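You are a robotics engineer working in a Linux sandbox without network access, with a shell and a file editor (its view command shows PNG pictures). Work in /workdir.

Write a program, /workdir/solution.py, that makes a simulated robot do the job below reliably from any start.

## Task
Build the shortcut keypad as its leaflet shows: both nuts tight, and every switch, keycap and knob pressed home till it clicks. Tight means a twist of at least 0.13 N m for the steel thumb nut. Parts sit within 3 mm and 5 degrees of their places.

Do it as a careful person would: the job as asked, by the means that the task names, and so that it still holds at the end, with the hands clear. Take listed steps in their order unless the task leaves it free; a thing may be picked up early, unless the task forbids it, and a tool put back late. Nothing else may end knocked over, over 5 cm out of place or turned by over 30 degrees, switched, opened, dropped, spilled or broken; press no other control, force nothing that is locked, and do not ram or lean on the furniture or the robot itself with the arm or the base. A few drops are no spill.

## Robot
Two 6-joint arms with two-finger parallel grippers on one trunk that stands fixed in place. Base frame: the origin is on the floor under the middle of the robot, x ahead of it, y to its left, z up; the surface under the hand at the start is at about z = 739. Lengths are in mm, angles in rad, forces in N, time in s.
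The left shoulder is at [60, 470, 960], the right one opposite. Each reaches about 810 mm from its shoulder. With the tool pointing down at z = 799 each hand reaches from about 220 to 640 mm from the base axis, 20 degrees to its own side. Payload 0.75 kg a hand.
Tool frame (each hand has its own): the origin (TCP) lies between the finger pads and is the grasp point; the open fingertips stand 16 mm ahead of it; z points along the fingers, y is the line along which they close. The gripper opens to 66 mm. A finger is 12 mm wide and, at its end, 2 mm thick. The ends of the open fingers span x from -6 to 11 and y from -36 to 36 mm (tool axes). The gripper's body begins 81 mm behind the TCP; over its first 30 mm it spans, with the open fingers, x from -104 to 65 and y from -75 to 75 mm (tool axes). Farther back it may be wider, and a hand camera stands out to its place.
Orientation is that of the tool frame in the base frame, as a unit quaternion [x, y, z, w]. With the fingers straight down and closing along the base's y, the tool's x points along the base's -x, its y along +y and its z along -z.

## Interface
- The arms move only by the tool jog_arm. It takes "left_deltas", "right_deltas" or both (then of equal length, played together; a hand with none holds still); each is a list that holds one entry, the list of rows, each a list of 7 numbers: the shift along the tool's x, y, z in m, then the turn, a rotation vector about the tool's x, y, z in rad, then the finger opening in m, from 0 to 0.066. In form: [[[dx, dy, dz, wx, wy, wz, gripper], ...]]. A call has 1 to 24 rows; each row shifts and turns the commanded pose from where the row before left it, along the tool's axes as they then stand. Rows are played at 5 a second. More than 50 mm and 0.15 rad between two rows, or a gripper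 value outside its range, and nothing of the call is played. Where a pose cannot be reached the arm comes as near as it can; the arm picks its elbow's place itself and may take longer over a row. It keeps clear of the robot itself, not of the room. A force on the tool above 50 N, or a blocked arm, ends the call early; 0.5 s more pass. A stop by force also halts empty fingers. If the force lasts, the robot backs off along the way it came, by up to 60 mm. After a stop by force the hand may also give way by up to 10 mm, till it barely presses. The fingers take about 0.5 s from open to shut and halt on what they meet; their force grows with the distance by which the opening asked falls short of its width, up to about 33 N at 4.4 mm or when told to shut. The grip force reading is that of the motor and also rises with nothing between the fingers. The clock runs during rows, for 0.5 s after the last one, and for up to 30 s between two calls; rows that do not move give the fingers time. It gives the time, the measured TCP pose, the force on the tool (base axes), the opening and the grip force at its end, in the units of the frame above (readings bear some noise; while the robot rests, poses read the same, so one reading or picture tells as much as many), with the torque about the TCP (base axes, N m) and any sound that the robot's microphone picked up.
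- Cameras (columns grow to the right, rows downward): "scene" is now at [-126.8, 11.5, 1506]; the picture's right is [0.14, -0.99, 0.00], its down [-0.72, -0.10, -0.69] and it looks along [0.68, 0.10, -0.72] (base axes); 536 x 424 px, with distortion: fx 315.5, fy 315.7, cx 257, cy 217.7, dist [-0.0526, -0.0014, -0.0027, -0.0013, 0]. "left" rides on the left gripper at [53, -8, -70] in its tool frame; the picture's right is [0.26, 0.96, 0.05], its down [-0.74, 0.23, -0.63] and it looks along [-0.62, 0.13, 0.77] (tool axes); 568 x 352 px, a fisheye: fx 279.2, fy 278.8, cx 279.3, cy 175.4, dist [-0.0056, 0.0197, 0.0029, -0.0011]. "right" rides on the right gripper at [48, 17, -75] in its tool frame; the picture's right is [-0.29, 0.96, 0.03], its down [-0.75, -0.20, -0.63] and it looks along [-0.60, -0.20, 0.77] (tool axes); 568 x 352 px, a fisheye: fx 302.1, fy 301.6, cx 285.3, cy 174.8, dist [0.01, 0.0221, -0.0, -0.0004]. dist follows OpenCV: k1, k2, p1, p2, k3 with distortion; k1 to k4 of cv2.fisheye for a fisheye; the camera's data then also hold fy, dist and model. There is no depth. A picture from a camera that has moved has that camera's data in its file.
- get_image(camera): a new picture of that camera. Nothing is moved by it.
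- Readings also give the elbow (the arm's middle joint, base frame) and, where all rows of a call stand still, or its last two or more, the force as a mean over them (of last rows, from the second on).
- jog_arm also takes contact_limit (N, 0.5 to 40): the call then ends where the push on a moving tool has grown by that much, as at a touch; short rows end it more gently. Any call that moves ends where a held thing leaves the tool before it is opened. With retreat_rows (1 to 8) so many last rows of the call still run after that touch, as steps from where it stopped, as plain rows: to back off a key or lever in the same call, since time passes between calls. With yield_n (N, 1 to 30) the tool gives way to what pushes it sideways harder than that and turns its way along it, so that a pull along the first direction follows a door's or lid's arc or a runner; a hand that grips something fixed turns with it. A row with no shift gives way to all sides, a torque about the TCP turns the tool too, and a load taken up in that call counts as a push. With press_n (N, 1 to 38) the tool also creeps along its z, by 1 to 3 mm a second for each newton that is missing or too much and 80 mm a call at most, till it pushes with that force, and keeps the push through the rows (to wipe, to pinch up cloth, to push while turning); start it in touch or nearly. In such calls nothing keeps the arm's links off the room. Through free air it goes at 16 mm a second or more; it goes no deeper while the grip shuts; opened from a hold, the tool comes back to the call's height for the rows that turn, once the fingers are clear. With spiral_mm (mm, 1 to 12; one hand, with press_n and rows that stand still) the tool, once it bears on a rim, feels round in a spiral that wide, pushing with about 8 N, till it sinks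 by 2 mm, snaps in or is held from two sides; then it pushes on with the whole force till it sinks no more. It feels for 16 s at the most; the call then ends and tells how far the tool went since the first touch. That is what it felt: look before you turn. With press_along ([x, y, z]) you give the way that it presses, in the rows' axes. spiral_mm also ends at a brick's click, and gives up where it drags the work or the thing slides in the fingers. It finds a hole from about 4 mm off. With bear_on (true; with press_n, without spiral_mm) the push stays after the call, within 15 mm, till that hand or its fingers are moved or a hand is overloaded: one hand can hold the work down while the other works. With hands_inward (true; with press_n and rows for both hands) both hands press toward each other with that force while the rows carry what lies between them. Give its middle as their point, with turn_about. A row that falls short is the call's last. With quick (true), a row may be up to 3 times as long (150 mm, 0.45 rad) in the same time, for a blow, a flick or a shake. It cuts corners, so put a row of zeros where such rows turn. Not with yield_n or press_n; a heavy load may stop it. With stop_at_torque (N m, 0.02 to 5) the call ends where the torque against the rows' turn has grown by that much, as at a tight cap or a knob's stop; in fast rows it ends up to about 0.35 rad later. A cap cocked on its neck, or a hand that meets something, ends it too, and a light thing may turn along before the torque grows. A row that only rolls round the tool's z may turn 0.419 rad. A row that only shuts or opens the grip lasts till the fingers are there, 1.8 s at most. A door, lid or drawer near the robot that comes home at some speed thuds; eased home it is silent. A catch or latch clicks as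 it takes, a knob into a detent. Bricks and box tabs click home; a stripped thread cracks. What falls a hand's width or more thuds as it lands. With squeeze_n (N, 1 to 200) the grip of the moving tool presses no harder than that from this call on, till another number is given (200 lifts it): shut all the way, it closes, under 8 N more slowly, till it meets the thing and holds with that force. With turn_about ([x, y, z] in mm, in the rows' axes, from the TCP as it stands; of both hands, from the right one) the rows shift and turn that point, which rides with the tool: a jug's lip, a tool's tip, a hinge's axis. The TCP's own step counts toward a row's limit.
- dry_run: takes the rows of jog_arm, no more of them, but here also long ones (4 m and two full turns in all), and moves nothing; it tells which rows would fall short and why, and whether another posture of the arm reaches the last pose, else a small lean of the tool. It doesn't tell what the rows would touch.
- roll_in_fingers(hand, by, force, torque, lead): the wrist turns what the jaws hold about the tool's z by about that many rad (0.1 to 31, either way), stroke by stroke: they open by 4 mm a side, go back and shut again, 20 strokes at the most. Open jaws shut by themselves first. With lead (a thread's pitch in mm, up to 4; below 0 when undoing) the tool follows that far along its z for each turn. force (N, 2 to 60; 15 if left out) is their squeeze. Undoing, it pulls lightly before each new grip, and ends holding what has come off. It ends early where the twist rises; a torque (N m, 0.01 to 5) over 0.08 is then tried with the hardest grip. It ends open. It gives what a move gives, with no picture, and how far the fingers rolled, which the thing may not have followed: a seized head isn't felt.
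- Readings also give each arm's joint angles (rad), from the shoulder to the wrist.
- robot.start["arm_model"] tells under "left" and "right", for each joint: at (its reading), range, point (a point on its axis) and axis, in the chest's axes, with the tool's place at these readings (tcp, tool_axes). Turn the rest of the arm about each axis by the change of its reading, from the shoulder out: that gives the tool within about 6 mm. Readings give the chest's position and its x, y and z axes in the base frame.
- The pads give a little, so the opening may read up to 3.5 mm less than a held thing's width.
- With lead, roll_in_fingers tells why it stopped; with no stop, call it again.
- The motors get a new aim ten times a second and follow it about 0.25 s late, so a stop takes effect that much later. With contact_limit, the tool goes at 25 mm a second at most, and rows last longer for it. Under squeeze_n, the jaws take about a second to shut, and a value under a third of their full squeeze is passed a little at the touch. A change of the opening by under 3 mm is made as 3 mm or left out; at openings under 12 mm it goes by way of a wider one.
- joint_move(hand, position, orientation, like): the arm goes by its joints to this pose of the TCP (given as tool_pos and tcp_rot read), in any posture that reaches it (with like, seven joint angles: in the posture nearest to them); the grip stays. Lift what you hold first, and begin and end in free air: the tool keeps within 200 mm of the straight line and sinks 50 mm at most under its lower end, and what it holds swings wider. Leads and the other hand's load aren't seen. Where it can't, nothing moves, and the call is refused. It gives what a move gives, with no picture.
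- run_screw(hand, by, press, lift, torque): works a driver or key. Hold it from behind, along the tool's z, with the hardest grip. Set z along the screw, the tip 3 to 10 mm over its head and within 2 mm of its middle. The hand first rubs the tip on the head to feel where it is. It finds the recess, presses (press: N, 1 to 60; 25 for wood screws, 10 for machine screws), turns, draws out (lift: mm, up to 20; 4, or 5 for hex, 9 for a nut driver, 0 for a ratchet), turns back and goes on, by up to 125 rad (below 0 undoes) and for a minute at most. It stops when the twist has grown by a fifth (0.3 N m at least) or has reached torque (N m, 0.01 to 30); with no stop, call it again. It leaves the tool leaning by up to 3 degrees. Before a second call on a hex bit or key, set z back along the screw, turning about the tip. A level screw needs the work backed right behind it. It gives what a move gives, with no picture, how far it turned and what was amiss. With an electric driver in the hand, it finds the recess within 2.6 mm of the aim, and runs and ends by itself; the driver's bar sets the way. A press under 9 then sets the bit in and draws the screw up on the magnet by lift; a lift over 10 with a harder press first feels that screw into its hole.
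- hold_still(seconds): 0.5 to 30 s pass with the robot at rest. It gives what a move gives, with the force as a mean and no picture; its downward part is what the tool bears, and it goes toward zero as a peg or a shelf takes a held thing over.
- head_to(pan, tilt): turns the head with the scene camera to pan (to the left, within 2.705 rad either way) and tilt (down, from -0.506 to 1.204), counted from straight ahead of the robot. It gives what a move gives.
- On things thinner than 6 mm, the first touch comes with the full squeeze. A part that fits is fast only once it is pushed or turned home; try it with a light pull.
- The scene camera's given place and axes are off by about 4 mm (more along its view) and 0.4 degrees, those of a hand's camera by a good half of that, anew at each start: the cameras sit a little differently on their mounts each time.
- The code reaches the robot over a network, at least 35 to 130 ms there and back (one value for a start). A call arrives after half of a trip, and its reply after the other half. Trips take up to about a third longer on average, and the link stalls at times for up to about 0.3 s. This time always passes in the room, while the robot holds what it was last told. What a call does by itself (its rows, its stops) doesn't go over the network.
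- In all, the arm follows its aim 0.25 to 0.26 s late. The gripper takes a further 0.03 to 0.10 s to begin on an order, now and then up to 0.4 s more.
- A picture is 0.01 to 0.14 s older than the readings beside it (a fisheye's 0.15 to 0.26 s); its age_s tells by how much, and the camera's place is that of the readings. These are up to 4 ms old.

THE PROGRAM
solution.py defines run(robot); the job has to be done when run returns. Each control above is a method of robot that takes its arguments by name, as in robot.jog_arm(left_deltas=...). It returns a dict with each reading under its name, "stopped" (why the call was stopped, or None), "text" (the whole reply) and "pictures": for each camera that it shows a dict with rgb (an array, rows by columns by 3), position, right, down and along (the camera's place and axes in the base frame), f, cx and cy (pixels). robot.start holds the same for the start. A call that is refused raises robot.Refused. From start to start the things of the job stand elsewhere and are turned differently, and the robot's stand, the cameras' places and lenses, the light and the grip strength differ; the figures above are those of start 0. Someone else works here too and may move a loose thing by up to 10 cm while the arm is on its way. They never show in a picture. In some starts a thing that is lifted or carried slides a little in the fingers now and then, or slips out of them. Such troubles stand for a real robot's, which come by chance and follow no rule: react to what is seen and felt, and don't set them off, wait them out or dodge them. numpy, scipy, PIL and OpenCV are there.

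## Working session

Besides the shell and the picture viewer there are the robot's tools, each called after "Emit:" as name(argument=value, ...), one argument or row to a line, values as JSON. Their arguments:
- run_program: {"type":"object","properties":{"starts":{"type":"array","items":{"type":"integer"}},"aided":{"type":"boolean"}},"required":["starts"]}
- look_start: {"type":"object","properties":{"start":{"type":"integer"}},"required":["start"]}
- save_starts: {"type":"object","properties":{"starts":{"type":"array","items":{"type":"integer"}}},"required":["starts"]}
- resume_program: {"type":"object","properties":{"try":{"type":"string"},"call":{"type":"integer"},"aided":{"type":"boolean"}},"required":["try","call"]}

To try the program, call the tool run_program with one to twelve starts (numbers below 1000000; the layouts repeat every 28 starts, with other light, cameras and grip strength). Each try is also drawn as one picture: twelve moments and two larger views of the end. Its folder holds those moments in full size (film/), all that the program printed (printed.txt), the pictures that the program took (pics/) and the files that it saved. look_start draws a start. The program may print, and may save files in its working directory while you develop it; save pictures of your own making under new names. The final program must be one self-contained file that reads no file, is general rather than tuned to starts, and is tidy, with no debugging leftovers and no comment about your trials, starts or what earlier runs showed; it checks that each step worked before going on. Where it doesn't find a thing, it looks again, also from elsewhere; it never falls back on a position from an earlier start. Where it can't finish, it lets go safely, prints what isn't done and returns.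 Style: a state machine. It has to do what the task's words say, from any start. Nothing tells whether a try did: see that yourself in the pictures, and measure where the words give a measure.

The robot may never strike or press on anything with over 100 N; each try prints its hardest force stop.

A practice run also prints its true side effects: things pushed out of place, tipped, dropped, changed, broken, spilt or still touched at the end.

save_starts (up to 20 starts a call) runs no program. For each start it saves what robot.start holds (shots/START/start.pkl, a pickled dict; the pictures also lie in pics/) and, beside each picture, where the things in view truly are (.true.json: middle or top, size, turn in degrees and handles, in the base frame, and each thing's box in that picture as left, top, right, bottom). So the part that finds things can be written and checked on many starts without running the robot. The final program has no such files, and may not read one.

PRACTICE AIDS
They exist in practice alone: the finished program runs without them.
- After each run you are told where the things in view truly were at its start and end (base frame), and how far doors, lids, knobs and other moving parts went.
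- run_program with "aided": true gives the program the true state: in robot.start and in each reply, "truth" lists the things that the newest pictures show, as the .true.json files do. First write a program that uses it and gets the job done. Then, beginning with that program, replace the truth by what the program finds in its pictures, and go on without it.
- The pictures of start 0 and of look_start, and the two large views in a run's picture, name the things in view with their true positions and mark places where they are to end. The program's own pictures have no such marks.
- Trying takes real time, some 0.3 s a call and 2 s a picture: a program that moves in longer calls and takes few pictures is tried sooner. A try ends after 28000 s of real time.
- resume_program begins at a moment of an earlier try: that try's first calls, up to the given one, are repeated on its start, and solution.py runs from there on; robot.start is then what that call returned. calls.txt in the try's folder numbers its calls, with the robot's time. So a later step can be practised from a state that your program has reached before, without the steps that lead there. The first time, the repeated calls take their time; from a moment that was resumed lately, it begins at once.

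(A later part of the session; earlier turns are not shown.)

```bash
cd /workdir && ls && wc -l src/*.py && cat dev/mk.sh dev/full.py dev/harness.py
```

```text
__pycache__
dev
pics
runs
shots
solution.py
src
src_old
start0
tmp
   133 src/a_geometry.py
   352 src/b_arm.py
    98 src/c_shapes.py
   140 src/d_parts.py
   179 src/e_vision.py
    41 src/e_vision2.py
   116 src/f_things.py
   188 src/f_world.py
   234 src/g_cell.py
   589 src/h_job.py
  2070 total
#!/bin/bash
cd /workdir; cat src/*.py dev/rec.py dev/harness.py "$@" > solution.py; python3 -m py_compile solution.py


SKIPPED=[]
def until(j):
    if j.state is State.CHOOSE and j.step.setbacks>=6 and j.step in j.steps or j.state is State.CHECK and j.step.setbacks>=5:
        if j.step.kind in BOARDS or len(SKIPPED)>=3: return True
        SKIPPED.append(j.step); log('!! SKIP',j.step); j.steps.remove(j.step)
        if j.step.kind is SWITCH: j.steps=[s for s in j.steps if not (s.kind is KEYCAP and s.number==j.step.number)]
        j.step=j.steps[0] if j.steps else j.step
        return State.CHOOSE
def run(robot):
    drive(Job(begin(robot)), until)
# ---- dev harness (after rec.py)
import builtins, traceback
OUT=None; ROBOT=None
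def log(*a):
    builtins.print(ROBOT.n,'t%.0f'%ROBOT.t,*a,file=OUT,flush=True)
def print(*a): log('!!',*a)
_KINDS={k.name:k for k in BOARDS+SMALL_PARTS}
class _P(pickle.Pickler):
    def persistent_id(s,o):
        if o is ROBOT: return ('robot',)
        if isinstance(o,Kind): return ('kind',o.name)
        if isinstance(o,Lie): return ('lie',o.kind.name,o.kind.lies.index(o))
        if isinstance(o,State): return ('state',o.name)
        if isinstance(o,(Fit,View)): return ('none',)
        if isinstance(o,type) and globals().get(o.__name__) is o and o.__module__==Rec.__module__: return ('g',o.__name__)
        return None
class _U(pickle.Unpickler):
    def persistent_load(s,p): return {'robot':lambda:ROBOT,'kind':lambda:_KINDS[p[1]],'lie':lambda:_KINDS[p[1]].lies[p[2]],'state':lambda:State[p[1]],'none':lambda:None,'g':lambda:globals()[p[1]]}[p[0]]()
import gzip
def save_state(obj,tag=''):
    with gzip.open('dbg/state_%d_%s.pkl'%(ROBOT.n,tag),'wb',1) as f: _P(f).dump(obj)
def load_state(run,call,tag='*'):
    import glob
    if ROBOT: ROBOT.n=call
    return _U(gzip.open(sorted(glob.glob(f'/workdir/runs/{run}/dbg/state_{call}_{tag}.pkl'),key=os.path.getmtime)[0],'rb')).load()
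def begin(robot):
    global OUT,ROBOT
    OUT=open('out.txt','w'); ROBOT=Rec(robot); os.makedirs('dbg',exist_ok=True); return ROBOT
DEG=np.array([1,1,1,57.3,57.3,57.3])
def tru(name,near=None):
    c=[t for t in ROBOT.truth or [] if name in t['name']]
    if near is not None: c=sorted((t for t in c if norm(np.array(t['centre'])-near)<40),key=lambda t:norm(np.array(t['centre'])-near))
    return c[0] if c else None
def true_pose(t): return level([*t['centre'][:2],t['foot_top_z'][0]],np.radians(t['yaw']))
def brief(t): return t and '| %s %d %d z%d yaw%d tilt%d'%(t['name'][:9],*t['centre'][:2],t['foot_top_z'][0]-(tru('keypad base') or t)['foot_top_z'][0],t['yaw'],t['tilt'])
def _wrap(cls,name,after):
    f=getattr(cls,name)
    def g(self,*a,**k):
        r=f(self,*a,**k)
        if ROBOT: after(self,r,*a,**k)
        return r
    setattr(cls,name,g)
def _fit(self,f,view):
    nm='keypad' if self is JOB.keypad else 'tips' if not self.of_kit else 'part' if self is JOB.cell.part else 'board'
    if f.support>0:
        if JOB.state.name not in ('LOOK_ROUND','SURVEY') and (f.support<0.5 or f.surprise>2.5): log('   fit',nm,'s%.2f v%.2f m%.1f'%(f.support,f.in_view,f.surprise),(f.change*DEG).round(1))
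        ROBOT.put('fit',{'n':ROBOT.n,'name':nm,'s':f.support},(view.pixels(apply(f.pose,f.points)).astype(np.float32),f.hits.astype(np.float32)))
_wrap(Thing,'fit',_fit)
def _move(self,r,*t,**k):
    m=self.miss(t[-1],PINCH)
    if norm(m[:3])>4 and JOB.state.name not in ('LOOK_ROUND','SURVEY','FIND') or norm(m[:3])>12: log('   move',self.side,t[-1][:3,3].round(),'miss',m[:3].round(1))
_wrap(Arm,'move',_move)
_wrap(Arm,'settle',lambda s,r,t,point=PINCH,*a,**k:r or log('   unsettled',s.miss(t,point)))
_wrap(Arm,'grip',lambda s,r,o:o==0 and JOB.state.name!='TIGHTEN' and log('   gap',r))
_wrap(Arm,'press',lambda s,r,p,*f:log('   press',f[-1],where(),s.reply[s.side+'_contact_force']))
_wrap(Arm,'roll',lambda s,r,a:s.twist>0.1 and log('   twist q%.2f %.3f gap %.1f'%(s.joints[5],s.twist,s.gap)))
def where():
    j=JOB; k=j.keypad
    return (pose_vector(inverse(k.at(*j.step.place)@j.target)@j.thing.pose)*DEG/[1,1,k.scale,1,1,1]).round(1)
def _work(self,r,arm,held=None,k=1):
    if held:
        j=JOB; t=tru({'switch':'key switch'}.get(j.step.kind.name,j.step.kind.name),held.pose[:3,3])
        log('  at',where(),*([(apply(inverse(j.keypad.at(*s)),held.at(*s)[:3,3])/held.scale).round(1) for s in STUDS] if j.step.kind in BOARDS else []),brief(t))
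_wrap(Cell,'look_at_work',_work)
def desc(s): return '%s %.2f tip%.1f %s col%d %.2f'%(s.best.lie.kind.name,s.best.score,s.best.lie.tip,(s.position-[0,0,JOB.room.bench]).round(1),s.best.unlike.argmin()+1,s.doubt)
_wrap(Cell,'inspect',lambda c,s,*a:log('  inspect',desc(s)))
def instrument(job,until=None):
    global JOB
    JOB=job
    for st in State:
        def make(f,st):
            def g(self):
                if st.name in ('CHOOSE','PLAN','CARRY','SEAT','THREAD','START_THREAD','TIGHTEN','PUSH_HOME','PRESS','SLIDE','RECOVER','SURVEY','SET_DOWN','CHECK'): save_state(self,st.name)
                u=until and until(self)
                if isinstance(u,State): return u
                if u or os.path.exists('/workdir/STOP'): return None
                if st.name not in ('CHOOSE','PLAN','TICK_OFF'): log(st.name,self.step,'cpu%.0f'%time.process_time())
                try: r=f(self)
                finally:
                    if st.name=='CHECK': log('  sits',(pose_vector(inverse(self.keypad.at(*self.step.place))@self.thing.pose)*DEG/[1,1,self.keypad.scale,1,1,1]).round(1),brief(tru(self.step.kind.name.replace('switch','key switch') if self.step.kind is SWITCH else self.step.kind.name,self.thing.pose[:3,3])))
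                if st.name=='PLAN' and r==State.PICK:
                    P=self.thing.pose@self.grasp
                    log('PLAN',self.arm.side,'direct' if self.direct else 'via %s'%self.target[:2,3].round(),'lean %.2f'%np.arcsin(-P[2,0]),'at',P[:3,3].round(),'hind %.2f'%self.room.hindrance(P,hand_points(opening_for(self.step.kind))))
                if st.name=='SURVEY':
                    L=self.loose_parts(); log(' parts',len(L),'of',len(self.cell.sightings),'missing',[str(s) for s in self.steps if s.kind in SMALL_PARTS and s not in L],'worst %.2f'%max([0]+[v.unlike(s) for s,v in L.items()]),'scale %.3f'%self.keypad.scale)
                if st.name=='MAKE_ROOM': log(' keypad',self.keypad.pose[:2,3].round(),'->',self.goal[:2,3].round())
                return r
            return g
        setattr(Job,st.name.lower(),make(getattr(Job,st.name.lower()),st))
def drive(job,until=None):
    instrument(job,until)
    try: job.run()
    except Exception: log('!! CRASH',traceback.format_exc())
    log('END')
def resume(robot,run,call,tag='*'):
    robot=begin(robot); job=load_state(run,call,tag)
    for a in job.cell.arms: c=a.clicked; a.note(robot.start); a.clicked=c
    return job
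Arm.clicked=False
```

```bash
cd /workdir && cat src/a_geometry.py src/b_arm.py
```

```text
"""Builds the shortcut keypad from its leaflet with two soft arms and their cameras.

Lengths are in mm, angles in rad, poses are 4 x 4 matrices in the base frame.
"""
import enum
import itertools

import cv2
import numpy as np
from scipy.linalg import block_diag
from scipy.optimize import linear_sum_assignment
from scipy.spatial.transform import Rotation

# ---------------------------------------------------------------- geometry

UP = np.array([0.0, 0.0, 1.0])
TOOL_DOWN = np.diag([-1.0, 1.0, -1.0])


def rot(vector):
    return cv2.Rodrigues(np.asarray(vector, float))[0]


def rot_z(angle):
    return rot([0.0, 0.0, angle])


def rotvec(matrix):
    axis = 0.5 * np.array([matrix[2, 1] - matrix[1, 2], matrix[0, 2] - matrix[2, 0], matrix[1, 0] - matrix[0, 1]])
    sine, cosine = norm(axis), 0.5 * (np.trace(matrix[:3, :3]) - 1)
    if cosine < -0.99:
        return Rotation.from_matrix(matrix[:3, :3]).as_rotvec()
    return axis * (np.arctan2(sine, cosine) / sine if sine > 1e-12 else 1.0)


def pose(rotation=None, position=(0, 0, 0)):
    result = np.eye(4)
    if rotation is not None:
        result[:3, :3] = rotation
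    result[:3, 3] = position
    return result


def small_pose(six):
    return pose(rot(six[3:]), six[:3])


def pose_vector(frame):
    return np.r_[frame[:3, 3], rotvec(frame)]


def inverse(frame):
    return pose(frame[:3, :3].T, -frame[:3, :3].T @ frame[:3, 3])


def apply(frame, points):
    return np.asarray(points, float) @ frame[:3, :3].T + frame[:3, 3]


def shifted(frame, shift):
    return pose(frame[:3, :3], frame[:3, 3] + shift)


def raised(frame, height):
    return shifted(frame, UP * height)


def resized(frame, factor):
    return pose(frame[:3, :3], frame[:3, 3] * factor)


def turned(frame, count):
    """The pose and its equals after each of so many parts of a full turn about its z."""
    return [frame @ pose(rot_z(2 * np.pi * i / count)) for i in range(count)]


def norm(vectors):
    return np.linalg.norm(vectors, axis=-1)


def unit(vectors):
    return vectors / np.maximum(norm(vectors), 1e-12)[..., None]


def wrap(angle, period=2 * np.pi):
    return (angle + period / 2) % period - period / 2


def heading(vector):
    return np.arctan2(vector[1], vector[0])


def yaw_of(frame):
    return heading(frame[:3, 0])


def tilt_of(frame):
    return np.arccos(np.clip(frame[2, 2], -1, 1))


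def level(position, yaw):
    return pose(rot_z(yaw), position)


def hand(yaw, lean=0.0):
    """The tool's rotation when its camera faces along yaw and its fingers lean that way from straight down."""
    return rot_z(yaw) @ rot([0.0, -lean, 0.0]) @ TOOL_DOWN


def placed(rotation, own_point, point):
    """The pose with this rotation that puts a point of its own on the given one."""
    return pose(rotation, point - rotation @ np.asarray(own_point, float))


def swing_between(first, second):
    return unit(np.cross(first, second)) * np.arccos(np.clip(first @ second, -1, 1))


def spaced(limit, step):
    return np.arange(-round(limit / step), round(limit / step) + 1) * step


def cheapest(options):
    """The option whose first entry, its cost, is least."""
    return min(options, key=lambda option: option[0])


def derivative(function, steps):
    """The value of a function of a change, at no change, and its Jacobian there."""
    value = function(np.zeros(len(steps)))
    return value, np.stack([(function(step) - value) / step.sum() for step in np.diag(steps)], -1)


# ---------------------------------------------------------------- estimation

class Estimate:
    """One Kalman filter for the parts' scale, the arms' errors and the things' poses."""

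    def __init__(self):
        self.covariance = np.zeros((0, 0))
        self.owners = []
        self.scale = 0.97
        self.block = self.add(self, [0.04])

    def add(self, owner, sigmas):
        self.covariance = block_diag(self.covariance, np.diag(np.square(sigmas)))
        self.owners.append(owner)
        return np.arange(len(self.covariance) - len(sigmas), len(self.covariance))

    def correct(self, change):
        self.scale *= 1 + change[0]

    def loosen(self, block, sigmas, kept=1.0):
        """Keeps only a share of what ties these values to the rest, and adds doubt to them."""
        self.covariance[block] *= kept
        self.covariance[:, block] *= kept
        self.covariance[block, block] += np.square(sigmas)

    def spread(self, jacobian):
        return jacobian @ self.covariance @ jacobian.T

    def update(self, jacobian, missing, before, after):
        """Brings a function of the state to a measured value, as its covariance shrinks from before to after."""
        gain = np.linalg.solve(before, jacobian @ self.covariance).T
        self.covariance -= gain @ (before - after) @ gain.T
        self.covariance = (self.covariance + self.covariance.T) / 2
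        for _ in range(2):
            change = gain @ missing()
            for owner in self.owners:
                owner.correct(change[owner.block])


# ---------------------------------------------------------------- arms

JOINTS = [0, 1, 3, 4, 5, 6]
UPPER_ARM, FOREARM = 305.9, 300.0
WRIST = 200.0          # from the wrist's centre to the TCP
REACH = 594.0          # from the shoulder to the wrist's centre, with the elbow still bent
LOWEST_ELBOW = 53.0    # over the shoulder, near the end of that joint
ROLL = 2.5             # how far the last joint is turned either way
WIDE = 66.0
PINCH = np.array([3.8, 0.0, 15.7])     # midway between the fingertips, in the tool's frame


class Trouble(Exception):
    """A step did not work out; the state machine decides how to go on."""


class Chain:
    """The kinematics of one arm."""

    def __init__(self, model, chest):
        self.zero = np.array(model["at"])[JOINTS]
        self.limits = (np.array(model["range"])[JOINTS] + [0.005, -0.005]).T
        self.points = np.array(model["point"])[JOINTS] + chest
        self.axes = unit(np.array(model["axis"])[JOINTS])
        self.tool = pose(Rotation.from_matrix(np.array(model["tool_axes"]).T).as_matrix(), model["tcp"] + chest)
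        self.shoulder = self.points[1]
        self.sign = np.sign(self.shoulder[1])
        self.reach = REACH

    def forward(self, joints):
        """The tool's pose and its Jacobian."""
        turn, shift = np.eye(3), np.zeros(3)
        axes, points = np.empty((6, 3)), np.empty((6, 3))
        for i in range(6):
            axes[i], points[i] = turn @ self.axes[i], turn @ self.points[i] + shift
            turn = turn @ rot(self.axes[i] * (joints[i] - self.zero[i]))
            shift = points[i] - turn @ self.points[i]
        tool = pose(turn, shift) @ self.tool
        return tool, np.vstack([np.cross(axes, tool[:3, 3] - points).T, axes.T])

    def solve(self, target, joints):
        """The joint angles for a pose, starting from the given ones."""
        weights = np.array([1, 1, 1, WRIST, WRIST, WRIST])
        for _ in range(40):
            tool, jacobian = self.forward(joints)
            error = weights * np.r_[target[:3, 3] - tool[:3, 3], rotvec(target[:3, :3] @ tool[:3, :3].T)]
            if np.abs(error).max() < 0.01:
                break
            jacobian = jacobian * weights[:, None]
            step = np.linalg.solve(jacobian.T @ jacobian + 4 * np.eye(6), jacobian.T @ error)
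            joints = joints + step * min(1.0, 0.4 / np.abs(step).max())
        return joints

    def to_wrist(self, tool):
        return tool[:3, 3] - WRIST * tool[:3, 2] - self.shoulder

    def unfold(self, tool):
        """A pose's swing from straight down, the bearing of its wrist, and its yaw counted from that bearing."""
        swing, bearing = swing_between(-UP, tool[:3, 2]), heading(self.to_wrist(tool))
        return swing, bearing, wrap(heading(-rot(-swing) @ tool[:3, 0]) - bearing)

    def between(self, start, end, step, ease=False):
        """Poses along the straight line, turning the way round that the wrist allows."""
        ends = []
        for tool in (start, end):
            swing, bearing, roll = self.unfold(tool)
            ends.append(np.r_[tool[:3, 3], swing, bearing + roll])
        change = ends[1] - ends[0]
        length, left, stride = max(norm(change[:3]), 250 * norm(change[3:]), 1e-6), [0.0], 1.5 if ease else step
        while left[-1] + 1.2 * min(stride, step) < length:
            left.append(left[-1] + min(stride, step))
            stride *= 2.4
        return [pose(rot(at[3:6]) @ hand(at[6]), at[:3]) for at in ends[1] - np.outer(left[::-1], change / length)]

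    def pulled_in(self, tool):
        """The pose, shifted level toward the shoulder if it is too far out."""
        wrist = self.to_wrist(tool)
        excess = norm(wrist[:2]) - np.sqrt((self.reach + 3) ** 2 - wrist[2] ** 2)
        return shifted(tool, -unit(wrist * [1, 1, 0]) * max(excess, 0))

    def strain(self, tool):
        """How awkward a pose is for the arm: 0 at ease, infinite out of reach."""
        wrist = self.to_wrist(tool)
        length, bearing = norm(wrist), heading(wrist)
        if length > self.reach or norm(wrist[:2]) < 150 or abs(bearing) > 1.7:
            return np.inf
        dip = np.arccos((FOREARM ** 2 + length ** 2 - UPPER_ARM ** 2) / (2 * FOREARM * length)) - np.arcsin(wrist[2] / length)
        elbow = wrist[2] + FOREARM * np.sin(dip) - LOWEST_ELBOW
        on_forearm = (rot_z(bearing) @ rot([0, dip, 0])).T @ tool[:3, :3]
        twist, roll = heading(-on_forearm[:0:-1, 2]), heading(-on_forearm[0])
        if not 0.35 < np.arccos(on_forearm[0, 2]) < 2.05 or abs(twist) > 1.4 or abs(roll) > 2.8 or elbow < 0:
            return np.inf
        return (max(0.0, length + 45 - self.reach) / 60) ** 2 + 0.02 * abs(roll) + max(0.0, 0.4 - elbow / 30)


class Arm:
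    """One arm, steered by its true pose. Its joints stick, so the command has to lead them by their slack."""

    SLACK = np.array([2.6, 5.1, 4.2, 1.3, 3.1, 2.4]) * 1e-3
    DROOP = np.array([0.0, 27.6, 9.7, 75.0, 41.0, 0.0]) * 1e-3
    STIFFNESS = np.array([43, 265, 380, 110, 170, 40]) * 1e3       # N mm a radian
    TRIMMING = [1, 3, 4, 5]        # the joints that make small corrections
    FOLDING = np.array([0, -0.5, 1, 0, -0.5, 0])       # how they go with the elbow when the wrist comes nearer
    OFFSET, SAG, DRIFT, MOUNT = np.arange(24).reshape(4, 6)
    DOUBT = np.r_[np.array([20, 20, 20, 50, 35, 45, 0, 10, 6, 45, 22, 0, 0.6, 0.6, 0.8, 1.5, 1.2, 1.2]) * 1e-3,
                  2.0, 2.0, 3.0, 0.004, 0.004, 0.004]

    def __init__(self, robot, side, estimate):
        self.robot, self.side, self.estimate = robot, side, estimate
        self.chain = Chain(robot.start["arm_model"][side], np.round(robot.start["chest position"]))
        self.errors = np.zeros(24)
        self.block = estimate.add(self, self.DOUBT)
        self.clicked, self.partner = False, None
        self.note(robot.start)
        self.bracket = inverse(self.read_pose) @ camera_pose(robot.start["pictures"][side])
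        self.believe(self.joints - 0.75 * self.droop(self.joints))
        self.last_seen_from = self.joints
        self.opening = WIDE

    def correct(self, change):
        self.errors = self.errors + change
        self.chain.reach = REACH - 60 * self.errors[2]

    def note(self, reply):
        side = self.side
        self.reply = reply
        self.read_pose = pose(Rotation.from_quat(reply[side + "_tcp_rot"]).as_matrix(), reply[side + "_tool_pos"])
        self.joints = self.chain.solve(self.read_pose, np.array(reply[side + "_joint angles"])[JOINTS])
        self.gap = reply[side + "_finger_gap"]
        self.twist = -self.read_pose[:3, 2] @ reply[side + "_torque"]
        self.force = norm(reply[side + "_contact_force"])
        self.clicked |= any(sound in str(reply.get("heard")) for sound in ("snap", "click"))

    def note_picture(self, picture):
        """The small errors that depend on the posture fade as the arm moves on."""
        self.joints = self.chain.solve(camera_pose(picture) @ inverse(self.bracket), self.joints)
        kept = np.exp(-0.005 - norm(self.joints - self.last_seen_from) / 0.8)
        self.errors[self.DRIFT] *= kept
        self.estimate.loosen(self.block[self.DRIFT], self.DOUBT[self.DRIFT] * np.sqrt(1 - kept ** 2), kept)
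        self.last_seen_from = self.joints

    def levers(self, joints):
        """How much the hand's weight bears on each joint."""
        tool, motion = self.chain.forward(joints)
        return -(motion[2] - 0.74 * WRIST * np.cross(motion[3:].T, tool[:3, 2])[:, 2]) / 500

    def joint_error(self, joints):
        return self.errors[self.OFFSET] + self.errors[self.DRIFT] + self.errors[self.SAG] * self.levers(joints)

    def true_forward(self, joints):
        return self.chain.forward(joints + self.joint_error(joints))

    @property
    def tool(self):
        return self.true_forward(self.joints)[0]

    @property
    def mount(self):
        return self.bracket @ small_pose(self.errors[self.MOUNT])

    def droop(self, joints):
        return self.DROOP * self.levers(joints)

    def aim_for(self, joints, lead):
        """The aim that draws the joints to these angles; lead is 1 or -1 for a joint that has to move that way."""
        droop = self.droop(joints)
        return joints - droop + np.clip(lead, -1, 1) * (self.SLACK + 0.56 * np.abs(droop))

    def believe(self, aim, learning=0.2):
        """The robot doesn't tell its commanded pose; this sets where it is taken to be."""
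        self.aim, self.learning = aim.clip(*self.chain.limits), learning
        self.command = self.chain.forward(self.aim)[0]

    def rows_to(self, aim, opening):
        """The rows that bring the command to these joint angles."""
        moves, aim = aim is not self.aim, aim.clip(*self.chain.limits)
        step = pose_vector(inverse(self.command) @ self.chain.forward(aim)[0]) * moves
        if norm(step[:3]) > 48 or norm(step[3:]) > 0.145:
            return self.rows_to((self.aim + aim) / 2, opening) + self.rows_to(aim, opening)
        step = np.r_[step[:3].round(1), step[3:].round(4)]
        self.command, self.aim, self.opening = self.command @ small_pose(step), aim, float(np.clip(opening, 0, WIDE))
        return [[*(step[:3] / 1000).tolist(), *step[3:].tolist(), self.opening / 1000]]

    def jog(self, rows, partner_rows=None):
        """After a stop, or where a row fell short, the robot has set its command anew."""
        moving = {self: rows, self.partner: partner_rows}
        try:
            reply = self.robot.jog_arm(**{arm.side + "_deltas": [own] for arm, own in moving.items() if own})
        except self.robot.Refused as refusal:
            reply = {**self.reply, "stopped": str(refusal)}
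        for arm, own in moving.items():
            arm.note(reply)
            if reply["stopped"] or own and "out of reach" in reply["text"]:
                arm.believe(arm.joints - 0.5 * arm.droop(arm.joints), 1.0)
        if reply["stopped"]:
            raise Trouble(f"the {self.side} arm was stopped: {reply['stopped']}")

    def play(self, aims, opening=None):
        opening, aims = self.opening if opening is None else opening, list(aims)
        while aims:
            rows = []
            while aims and len(rows) <= 20:
                rows += self.rows_to(aims.pop(0), opening)
            self.jog(rows)

    @property
    def roll_left(self):
        """How far the tool can still roll clockwise."""
        return ROLL + self.chain.sign * self.joints[5]

    def roll(self, angle):
        """Rolls the tool about its z, which the last joint does alone."""
        count = max(1, int(np.ceil(abs(angle) / 0.41)))
        turn = round(angle / count, 4)
        self.believe(self.chain.solve(self.command @ pose(rot_z(count * turn)),
                                      self.aim - np.eye(6)[5] * self.chain.sign * count * turn), self.learning)
        self.jog([[0, 0, 0, 0, 0, turn, self.opening / 1000]] * count)

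    def aims_along(self, tools):
        """The aims that lead the tool through these poses, and the joint angles that it should end at."""
        joints, aims, lead = self.joints, [], np.zeros(6)
        for tool in tools:
            true = self.chain.solve(self.chain.pulled_in(tool), joints + self.joint_error(joints))
            last, joints = joints, true - self.joint_error(true)
            lead = np.clip(lead + (joints - last) / 0.002, -1, 1)
            aims.append(self.aim_for(joints, lead))
        return aims + aims[-1:], joints

    def move(self, *targets, step=30.0, opening=None, free=True):
        """Goes through the poses on straight lines. In free air, what the joints end up short by is learnt."""
        aims, joints = self.aims_along(tool for start, end in zip((self.tool, *targets), targets)
                                       for tool in self.chain.between(start, end, step, end is targets[-1]))
        self.play(aims, opening)
        if free:
            self.believe(self.aim + self.learning * np.clip(self.joints - joints, -0.03, 0.03))

    def miss(self, target, point):
        """How far a point of the tool is from where the target pose has it, and the turn about z that is missing."""
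        tool = self.tool
        return np.r_[apply(target, point) - apply(tool, point), rotvec(target[:3, :3] @ tool[:3, :3].T)[2]]

    def motion(self, point):
        """The Jacobian of a point of the tool."""
        tool, motion = self.true_forward(self.joints)
        motion[:3] += np.cross(motion[3:].T, tool[:3, :3] @ point).T
        return motion

    def trim(self, point):
        """The joint steps that make up for each part of a miss."""
        steps = np.zeros((6, 4))
        steps[self.TRIMMING] = np.linalg.inv(self.motion(point)[[0, 1, 2, 5]][:, self.TRIMMING])
        return steps

    def settle(self, target, point=PINCH, aside=0.7, height=1.0, tries=6, across=np.inf):
        """Trims the pose with as few joints as will do. Across is the line along which the fingers close."""
        for _ in range(tries):
            if norm(swing_between(self.tool[:3, 2], target[:3, 2])) > 0.03:
                self.move(target, step=6)
            miss = self.miss(target, point)
            if norm(miss[:2]) < aside and abs(miss[2]) < height and abs(miss[:2] @ target[:2, 1]) < across:
                return True
            miss[2] *= abs(miss[2]) > 0.7 * height
            step = self.trim(point) @ miss
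            step[1] *= miss[2] != 0
            wanted = self.joints + step
            self.play([self.aim_for(wanted, step / [1, 5e-4, 1, 2e-3, 2e-3, 2e-3])] * 2)
            error = self.joints - wanted
            self.believe(self.aim + 0.3 * error * (np.abs(step) > 5e-4) + error[2] * self.FOLDING)
        return False

    def bearing_down(self, target, point, force):
        """The aim with which a point of the tool, at its place in the target pose, pushes straight down."""
        joints = self.joints + self.trim(point) @ self.miss(target, point)
        torques = -self.motion(point)[2] * force
        return self.aim_for(joints, torques / 200) + torques / self.STIFFNESS

    def press(self, point, *forces):
        self.play([self.bearing_down(self.tool, point, force) for force in (*forces, forces[-1])])

    def peck(self, target, point, lift):
        """Lifts a point of the tool over its place in the target pose and lets it sink through there, barely pushing."""
        joints = self.joints + self.trim(point) @ self.miss(raised(target, lift), point)
        above = self.aim_for(joints, (joints - self.joints) / 0.002)
        heights = [*np.arange(lift - 1, -3, -1.0), -3, -3]
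        self.play([above, above] + [self.bearing_down(raised(target, z), point, 0.5 + 0.5 * (z < -1.5)) for z in heights])

    def feel_about(self, target, point, depth, zigzag, sweep, roll=0.0):
        """Bears lightly on a rim and moves the wrist to and fro, so that a point of the tool finds its hole."""
        trim = self.trim(point)
        joints = self.joints + trim @ self.miss(target, point)
        middle = self.aim_for(joints, np.eye(6)[1]) + [0, -trim[1, 2] * depth, 0.001 * depth, 0, 0, 0]
        strokes = [middle + [0, 0, 0, sweep * along, zigzag * (-1) ** i, roll * along]
                   for i, along in enumerate(np.linspace(-1, 1, 9))]
        self.play([*np.repeat([middle, *strokes], 2, 0), middle])

    def rock(self, point, tilt, force):
        """Leans the tool all round on a point of it, while that pushes down."""
        start, torques = self.tool, -self.motion(point)[2] * force
        swings = [tilt * np.clip(3.5 - abs(angle - 3.5), 0, 0.7) / 0.7 * rot_z(1.15 * angle)[0] for angle in np.arange(0, 7.1, 0.35)]
        tools = [placed(rot(swing) @ start[:3, :3], point, apply(start, point)) for swing in swings]
        aims, _ = self.aims_along(tool for tool in tools if self.chain.strain(tool) < np.inf or tool is tools[-1])
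        self.play([aim + torques / self.STIFFNESS for aim in aims])

    def grip(self, opening):
        self.play([self.aim], opening)
        return self.gap


def camera_pose(picture):
    axes = np.stack([picture["right"], picture["down"], picture["along"]], 1)
    return pose(Rotation.from_matrix(axes).as_matrix(), picture["position"])
```

```bash
cd /workdir && cat src/h_job.py | head -330
```

```text
# ---------------------------------------------------------------- planning

LEANS = np.arange(-0.7, 0.85, 0.1)
TIGHT = 0.13       # N m


def grasps(lie, scale, to_fit):
    """The tool's poses in a part's frame with which it can be taken as it lies, each with its cost."""
    leans = [0.0] if to_fit and lie.kind is NUT else LEANS
    skews = [0.0] if to_fit or lie.symmetry == ROUND else (0.0, 0.4, -0.4, 0.8, -0.8)
    return [(0.8 * abs(lean) * to_fit + 2.5 * abs(skew) + norm(hold[:2, 3]) / 400,
             resized(hold, scale) @ placed(hand(skew, lean), PINCH, 4 * abs(np.sin(lean)) * UP))
            for skew, hold, lean in itertools.product(skews, lie.holds, leans)]


def plan_carry(cell, arm, lie, frame, targets, on_keypad):
    """The cheapest way for an arm to bring a part from its frame to one of the targets: cost, arm, source, grasp, target."""
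    room, kind, scale = cell.room, lie.kind, cell.estimate.scale
    hull = hand_points(opening_for(kind))
    sources = [turn @ resized(lie.pose, scale) for turn in turned(frame, lie.symmetry)]
    best = (np.inf, arm, None, None, None)

    def cost(tool, on_bench):
        strain = arm.chain.strain(tool) + 0.5 * np.arccos(np.clip(-tool[2, 2], -1, 1)) ** 2
        if strain == np.inf:
            return strain
        if on_bench:
            return strain + room.hindrance(tool, hull) + cell.blocked_near(tool)
        if kind is NUT:
            strain += 0.1 * abs(arm.chain.unfold(tool)[2] - 2.2)
        return strain + (room.intrusion(apply(tool, hull)) / 8) ** 2

    for holding, grasp in grasps(lie, scale, on_keypad):
        taking, source = cheapest((holding + cost(source @ grasp, True), source) for source in sources)
        if taking < best[0]:
            putting, target = cheapest((cost(target @ grasp, not on_keypad) + extra, target) for extra, target in targets)
            best = cheapest([best, (taking + putting, arm, source, grasp, target)])
    return best


def opening_for(kind):
    return min(kind.width + 13, WIDE)


def plan_pull(cell, arm, pegs, floor, goal):
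    """The cheapest way for an arm to hold the keypad by one of these pegs on its way: cost, arm, the tool's pose on the keypad."""
    keypad, hull, options = cell.keypad, hand_points(22), []
    for peg, yaw, lean in itertools.product(pegs, spaced(0.6, 0.2), np.arange(0.1, 0.86, 0.05)):
        bearing = heading(keypad.at(*peg)[:3, 3] - arm.chain.shoulder) - yaw_of(keypad.pose)
        hold = placed(hand(bearing + yaw, lean), PINCH + [2, 0, 0], np.r_[peg, floor + 0.5 + 3 * np.sin(lean)] * keypad.scale)
        options.append((lean + sum(arm.chain.strain(tool) + cell.room.intrusion(apply(tool, hull)) / 10
                                   for tool in (keypad.pose @ hold, goal @ hold)), arm, hold))
    return cheapest(options)


def plan_keypad(cell, parts):
    """The best place for the keypad that it can be slid to, the area that it sweeps, and the parts in its way."""
    room, frame = cell.room, cell.keypad.pose
    blocked = room.cluttered.copy()
    for board in cell.boards.values():
        room.paint(blocked, cell.outline(board.pose, 12), 1)
    room.paint(blocked, cell.outline(frame, 7), 0)
    askew, options = wrap(np.pi / 2 - yaw_of(frame), np.pi), []
    for x, y, turn in itertools.product(range(-140, 50, 10), range(-160, 170, 10), (0, askew)):
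        goal = level(frame[:3, 3] + [x, y, 0], yaw_of(frame) + turn)
        studs = apply(goal, np.c_[STUDS, [0, 0]] * cell.estimate.scale)
        cost = room.intrusion(studs + 150 * UP, 110) / 10 + max(0.0, 380 - goal[0, 3]) / 50
        for arm, stud in zip(cell.arms, sorted(studs, key=lambda stud: -stud[1])):
            to_stud, to_middle = norm((np.array([stud, goal[:3, 3]]) - arm.chain.shoulder)[:, :2]) - arm.chain.reach
            cost += max(0.0, to_stud + 45) / 40 + max(0.0, to_stud + 22) / 5 + max(0.0, to_middle) / 120
        swept, in_way = np.vstack([cell.outline(frame, 4), cell.outline(goal, 26)]), []
        if x or y or turn:
            hull = cv2.convexHull(swept[:, :2].astype(np.float32))
            in_way = [part for part in parts if cv2.pointPolygonTest(hull, part.position[:2].tolist(), True) > -8]
            cost += 0.3 + np.hypot(x, y) / 1000 + 0.1 * abs(turn) + 0.2 * len(in_way)
        options.append((cost, goal, swept, in_way))
    best = (np.inf,)
    for cost, goal, swept, in_way in sorted(options, key=lambda option: option[0]):
        if cost < best[0]:
            path = room.paint(0 * blocked, np.vstack([cell.outline(frame, 0), cell.outline(goal, 6)]), 1)
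            best = cheapest([best, (cost + cv2.sumElems(path * blocked)[0] / 60, goal, swept, in_way)])
    return best[1:]


# ---------------------------------------------------------------- the job

class State(enum.Enum):
    LOOK_ROUND = enum.auto()
    SURVEY = enum.auto()
    CHOOSE = enum.auto()
    MAKE_ROOM = enum.auto()
    SLIDE = enum.auto()
    FIND = enum.auto()
    PLAN = enum.auto()
    PICK = enum.auto()
    SET_DOWN = enum.auto()
    CARRY = enum.auto()
    THREAD = enum.auto()
    SEAT = enum.auto()
    START_THREAD = enum.auto()
    TIGHTEN = enum.auto()
    ROCK = enum.auto()
    PRESS = enum.auto()
    PUSH_HOME = enum.auto()
    CHECK = enum.auto()
    TICK_OFF = enum.auto()
    RECOVER = enum.auto()
    FINISH = enum.auto()


class Step:
    """One part that has to go to one place."""

    def __init__(self, kind, number):
        self.kind, self.number, self.place = kind, number, kind.places[number]
        self.setbacks, self.placed, self.fast = 0, False, kind in BOARDS

    def __str__(self):
        return self.kind.name + (f" {self.number + 1}" if len(self.kind.places) > 1 else "")


class Job:
    """The state machine. Each state is the method of its name, which gives the next state."""

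    PATIENCE = 8

    def __init__(self, robot):
        self.cell = Cell(robot)
        self.keypad, self.room = self.cell.keypad, self.cell.room
        self.steps = [Step(kind, number) for kind in BOARDS + SMALL_PARTS for number in range(len(kind.places))]
        self.step = self.steps[0]       # the step whose part is being handled
        self.fitted = []                # the small parts' steps that are done
        self.state = State.LOOK_ROUND
        self.arm = self.thing = self.sighting = self.grasp = self.source = self.target = None
        self.goal = self.kept_free = self.placed_for = None
        self.direct = False

    def run(self):
        while self.state:
            try:
                self.state = getattr(self, self.state.name.lower())()
            except (Trouble, self.cell.robot.Refused, ValueError, cv2.error) as trouble:
                print(f"{self.step}: {trouble}")
                self.step.setbacks += 1
                self.state = self.state and (State.RECOVER if self.step.setbacks < self.PATIENCE + 3 else State.FINISH)

    def loose_parts(self):
        """Which sighting is the part of which step."""
        steps, sightings = [step for step in self.steps if step.kind in SMALL_PARTS], self.cell.sightings
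        costs = [[self.unlike(sighting, step) + norm(sighting.position - self.keypad.at(*step.place)[:3, 3]) / 5000
                  for sighting in sightings] + [1.15] * len(steps) for step in steps]
        return {steps[i]: sightings[j] for i, j in zip(*linear_sum_assignment(costs)) if j < len(sightings)}

    def unlike(self, sighting, step):
        """How unlikely it is that this is the loose part for that step."""
        fitted = [self.keypad.at(*done.place)[:3, 3] for done in self.fitted if done.kind in (step.kind, sighting.best.lie.kind)]
        return sighting.unlike(step) + 9 * any(map(sighting.is_at, fitted)) + 0.2 * sum(map(sighting.is_at, self.cell.misses))

    def seat_pose(self, height):
        """The tool's pose with which the held part is over its place, at this height."""
        return self.keypad.at(*self.step.place, height) @ self.target @ inverse(self.thing.frame)

    def height_of(self, point):
        return apply(inverse(self.keypad.pose), point)[2] / self.keypad.scale

    def holding(self):
        return self.arm.opening == 0 and -5 < self.arm.gap - self.step.kind.width * self.keypad.scale < (2.5 if self.direct else 9)

    def let_go(self, rise=35.0):
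        self.arm.grip(self.arm.gap + 7)
        self.thing.relocate(self.thing.pose, [1, 1, 1, 0.02, 0.02, 0.01])
        self.arm.move(raised(self.arm.tool, rise), step=10, free=False)

    def note_obstacles(self):
        cell, keypad = self.cell, self.keypad
        tops = [circle(8, KNOB.rim, *at) for at in SHAFTS] + [circle(5, NUT.rim, *at) for at in STUDS]
        tops += [square(step.kind.width, step.kind.home + step.kind.height, *step.place) for step in self.fitted]
        self.room.set_known([cell.outline(keypad.pose, 2, 18), cell.outline(keypad.pose, -4, PLATE_TOP - 1)]
                            + [apply(keypad.pose, top * keypad.scale) for top in tops]
                            + [cell.outline(board.pose, -2, 8) for board in cell.boards.values() if board is not self.thing]
                            + [circle(25, 15) + part.position for part in self.loose_parts().values() if part is not self.sighting])

    def look_round(self):
        self.cell.look_from_above()
        return State.SURVEY

    def survey(self):
        cell = self.cell
        cell.survey(self.step.kind in SMALL_PARTS)
        self.room.discount([cell.outline(thing.pose, 9) for thing in (self.keypad, *cell.boards.values())]
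                           + [circle(36, 0) + part.position for part in self.loose_parts().values()])
        return State.CHOOSE

    def choose(self):
        if not self.steps or self.step.setbacks >= self.PATIENCE and self.step in self.steps:
            return State.FINISH
        self.step, self.kept_free = self.steps[0], None
        return State.MAKE_ROOM if self.step.kind in (CIRCUIT_BOARD, NUT) and self.placed_for is not self.step.kind else State.FIND

    def make_room(self):
        """The keypad has to stand where both arms reach it; parts in its way are put aside first."""
        frame, parts = self.keypad.pose, self.loose_parts()
        self.goal, swept, in_way = plan_keypad(self.cell, parts.values())
        near = max(norm((frame[:3, 3] - arm.chain.shoulder)[:2]) for arm in self.cell.arms) < 660
        if norm(self.goal - frame).max() < 0.02 or near and self.step.kind in BOARDS:
            self.placed_for = self.step.kind
            return State.FIND
        if not in_way:
            return State.SLIDE
        self.step, self.kept_free = next(step for step in parts if parts[step] in in_way), swept
        return State.FIND

    def slide(self):
        """The hands slide the keypad over the bench by its studs; if they can't reach both, one takes a post in its middle."""
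        cell, keypad, bare = self.cell, self.keypad, CIRCUIT_BOARD in self.cell.boards
        pulls = [plan_pull(cell, arm, [stud], CIRCUIT_BOARD.home if bare else PLATE_TOP, self.goal)
                 for arm, stud in zip(cell.arms, sorted(STUDS, key=lambda stud: -keypad.at(*stud)[1, 3]))]
        if any(cost > 8 for cost, _, _ in pulls):
            pegs, floor = (POSTS[:4], BASE_TOP) if bare else (SHAFTS, PLATE_TOP + 4)
            pulls = [cheapest(plan_pull(cell, arm, pegs, floor, self.goal) for arm in cell.arms)]
        if pulls[0][0] == np.inf:
            raise Trouble("no hand gets at the keypad")
        arms, holds = list(zip(*pulls))[1:]
        cell.park(arms[0].partner)
        for arm, hold in zip(arms, holds):
            cell.go(arm, raised(keypad.pose @ hold, 25), opening=22)
            cell.look_at_work(arm)
            arm.move(keypad.pose @ hold, step=8, free=False)
            arm.settle(keypad.pose @ hold, PINCH, 1.0, 0.8, 4)
            arm.grip(0)
        start, count = keypad.pose, 18
        shift, turn = self.goal[:3, 3] - start[:3, 3], wrap(yaw_of(self.goal) - yaw_of(start))
        path = [level(start[:3, 3] + share * shift, yaw_of(start) + share * turn) for share in np.arange(1, count + 1) / count]
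        arms[0].jog(*([row for aim in arm.aims_along(frame @ hold for frame in path)[0] for row in arm.rows_to(aim, 0)]
                      for arm, hold in zip(arms, holds)))
        for arm in arms:
            arm.grip(22)
            arm.move(cell.cruising(arm, arm.tool), step=12, free=False)
        keypad.frame = self.goal
        keypad.loosen(8 * cell.NUDGE)
        cell.locate(keypad)
        if norm(keypad.pose[:3, 3] - self.goal[:3, 3]) > 15:
            raise Trouble("the keypad did not come along")
        return State.CHOOSE

    def find(self):
        """Looks closely at the part. Colours are told apart best once all parts of the kind have been seen."""
        if self.step.kind in BOARDS:
            self.cell.locate(self.cell.boards[self.step.kind])
            return State.PLAN
        inspected, alike = [], {step for step in self.steps if step.kind is self.step.kind}
        while (sighting := (parts := self.loose_parts()).get(self.step)) and len(inspected) < 6:
            if sighting in inspected:
                doubtful = self.unlike(sighting, self.step) > 0.85 + 0.05 * self.step.setbacks
                if doubtful or alike - set(parts) and self.step.kind in COLOURED and not self.step.setbacks:
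                    break
                self.sighting = sighting
                return State.PLAN
            inspected.append(self.cell.inspect(sighting.position))
        self.step.setbacks += 1.5
        return State.SURVEY

    def plan(self):
        """A part goes straight to its place if it can; else it is first set down upright where that is easy."""
        cell, step, kind = self.cell, self.step, self.step.kind
        if kind in BOARDS:
            self.thing, self.sighting = cell.boards[kind], None
            lie, frame = kind.lies[0], self.thing.pose
        else:
            self.thing = cell.part
            lie, frame = self.sighting.matches[kind].lie, self.sighting.matches[kind].frame
            if frame[2, 3] < self.room.bench + 4.5:
                frame = raised(frame, 0.7 * (self.room.bench - frame[2, 3]))
        self.note_obstacles()
        seat, options = self.keypad.at(*step.place, kind.rim), []
        for arm in cell.arms:
            if self.kept_free is None and lie.stands:
                options.append((*plan_carry(cell, arm, lie, frame, [(0.0, at) for at in turned(seat, kind.symmetry)], True), True))
        fitter = cell.nearest_arm(seat[:3, 3])
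        for arm in cell.arms:
            detour = (0.9 if kind is SWITCH else 0.45) + (0.5 if arm is fitter else 1.0) * step.setbacks
            if kind in SMALL_PARTS and min((option[0] for option in options), default=np.inf) > detour:
                spots = self.room.free_spots(arm, fitter, self.kept_free)
                targets = [(0.05 * rank + cost, at @ resized(rest, cell.estimate.scale)) for cost, rest in lie.righted()
                           for rank, spot in enumerate(spots) for at in turned(pose(position=spot), ROUND)]
                cost, *way = plan_carry(cell, arm, lie, frame, targets, False)
                options.append((cost + detour, *way, False))
        cost, self.arm, source, self.grasp, target, self.direct = cheapest(options)
        if cost > 12:
            raise Trouble("no hand gets at it")
        self.target = inverse(seat) @ target if self.direct else target
        if kind in SMALL_PARTS:
            self.thing.shape = kind.shape
            self.thing.relocate(source, [1.5, 1.5, 2.0, 0.003, 0.003, 0.05 * (kind.symmetry != ROUND) + 0.001])
        return State.PICK

    def pick(self):
        cell, arm, thing, kind = self.cell, self.arm, self.thing, self.step.kind

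        def correct():
            return thing.watch(cell.look(arm), [0.3, 0.3, 0.2, 0, 0, 0], support=0.4, in_view=0.2)

        cell.travel(arm, raised(thing.pose @ self.grasp, 45), opening=opening_for(kind))
        seen = correct()
        arm.move(raised(thing.pose @ self.grasp, 22), step=12)
        if not correct() and not seen:
            cell.misses.append(thing.pose[:3, 3])
            raise Trouble("it is no longer there")
        arm.settle(raised(thing.pose @ self.grasp, 22), aside=2.0, height=4.0, tries=3)
        arm.move(raised(thing.pose @ self.grasp, 0.5), step=8, free=False)
        correct()
        tool = thing.pose @ self.grasp
        if arm.miss(tool, PINCH)[2] > -8:
            arm.settle(tool, aside=1.2, height=0.9, tries=8, across=0.4 if kind is SWITCH else 1.2)
        if norm(arm.miss(tool, PINCH)[:3]) > 2.8:
            cell.blocked.append(tool)
            raise Trouble("the hand does not get down to it")
        self.source, frame = thing.pose, inverse(arm.tool) @ thing.pose
        arm.grip(0)
        if not self.holding():
            cell.misses.append(thing.pose[:3, 3])
            raise Trouble("the fingers missed it")
        thing.relocate(shifted(frame, [0, -apply(frame, self.grasp[:3, 3])[1], 0]), [0.8, 0.8, 0.8, 0.025, 0.025, 0.025], arm)
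        if self.sighting:
            cell.forget(self.sighting.position)
        arm.move(raised(arm.tool, 25), step=10, free=False)
        return State.CARRY if self.direct else State.SET_DOWN

    def set_down(self):
        cell, arm, thing = self.cell, self.arm, self.thing
```

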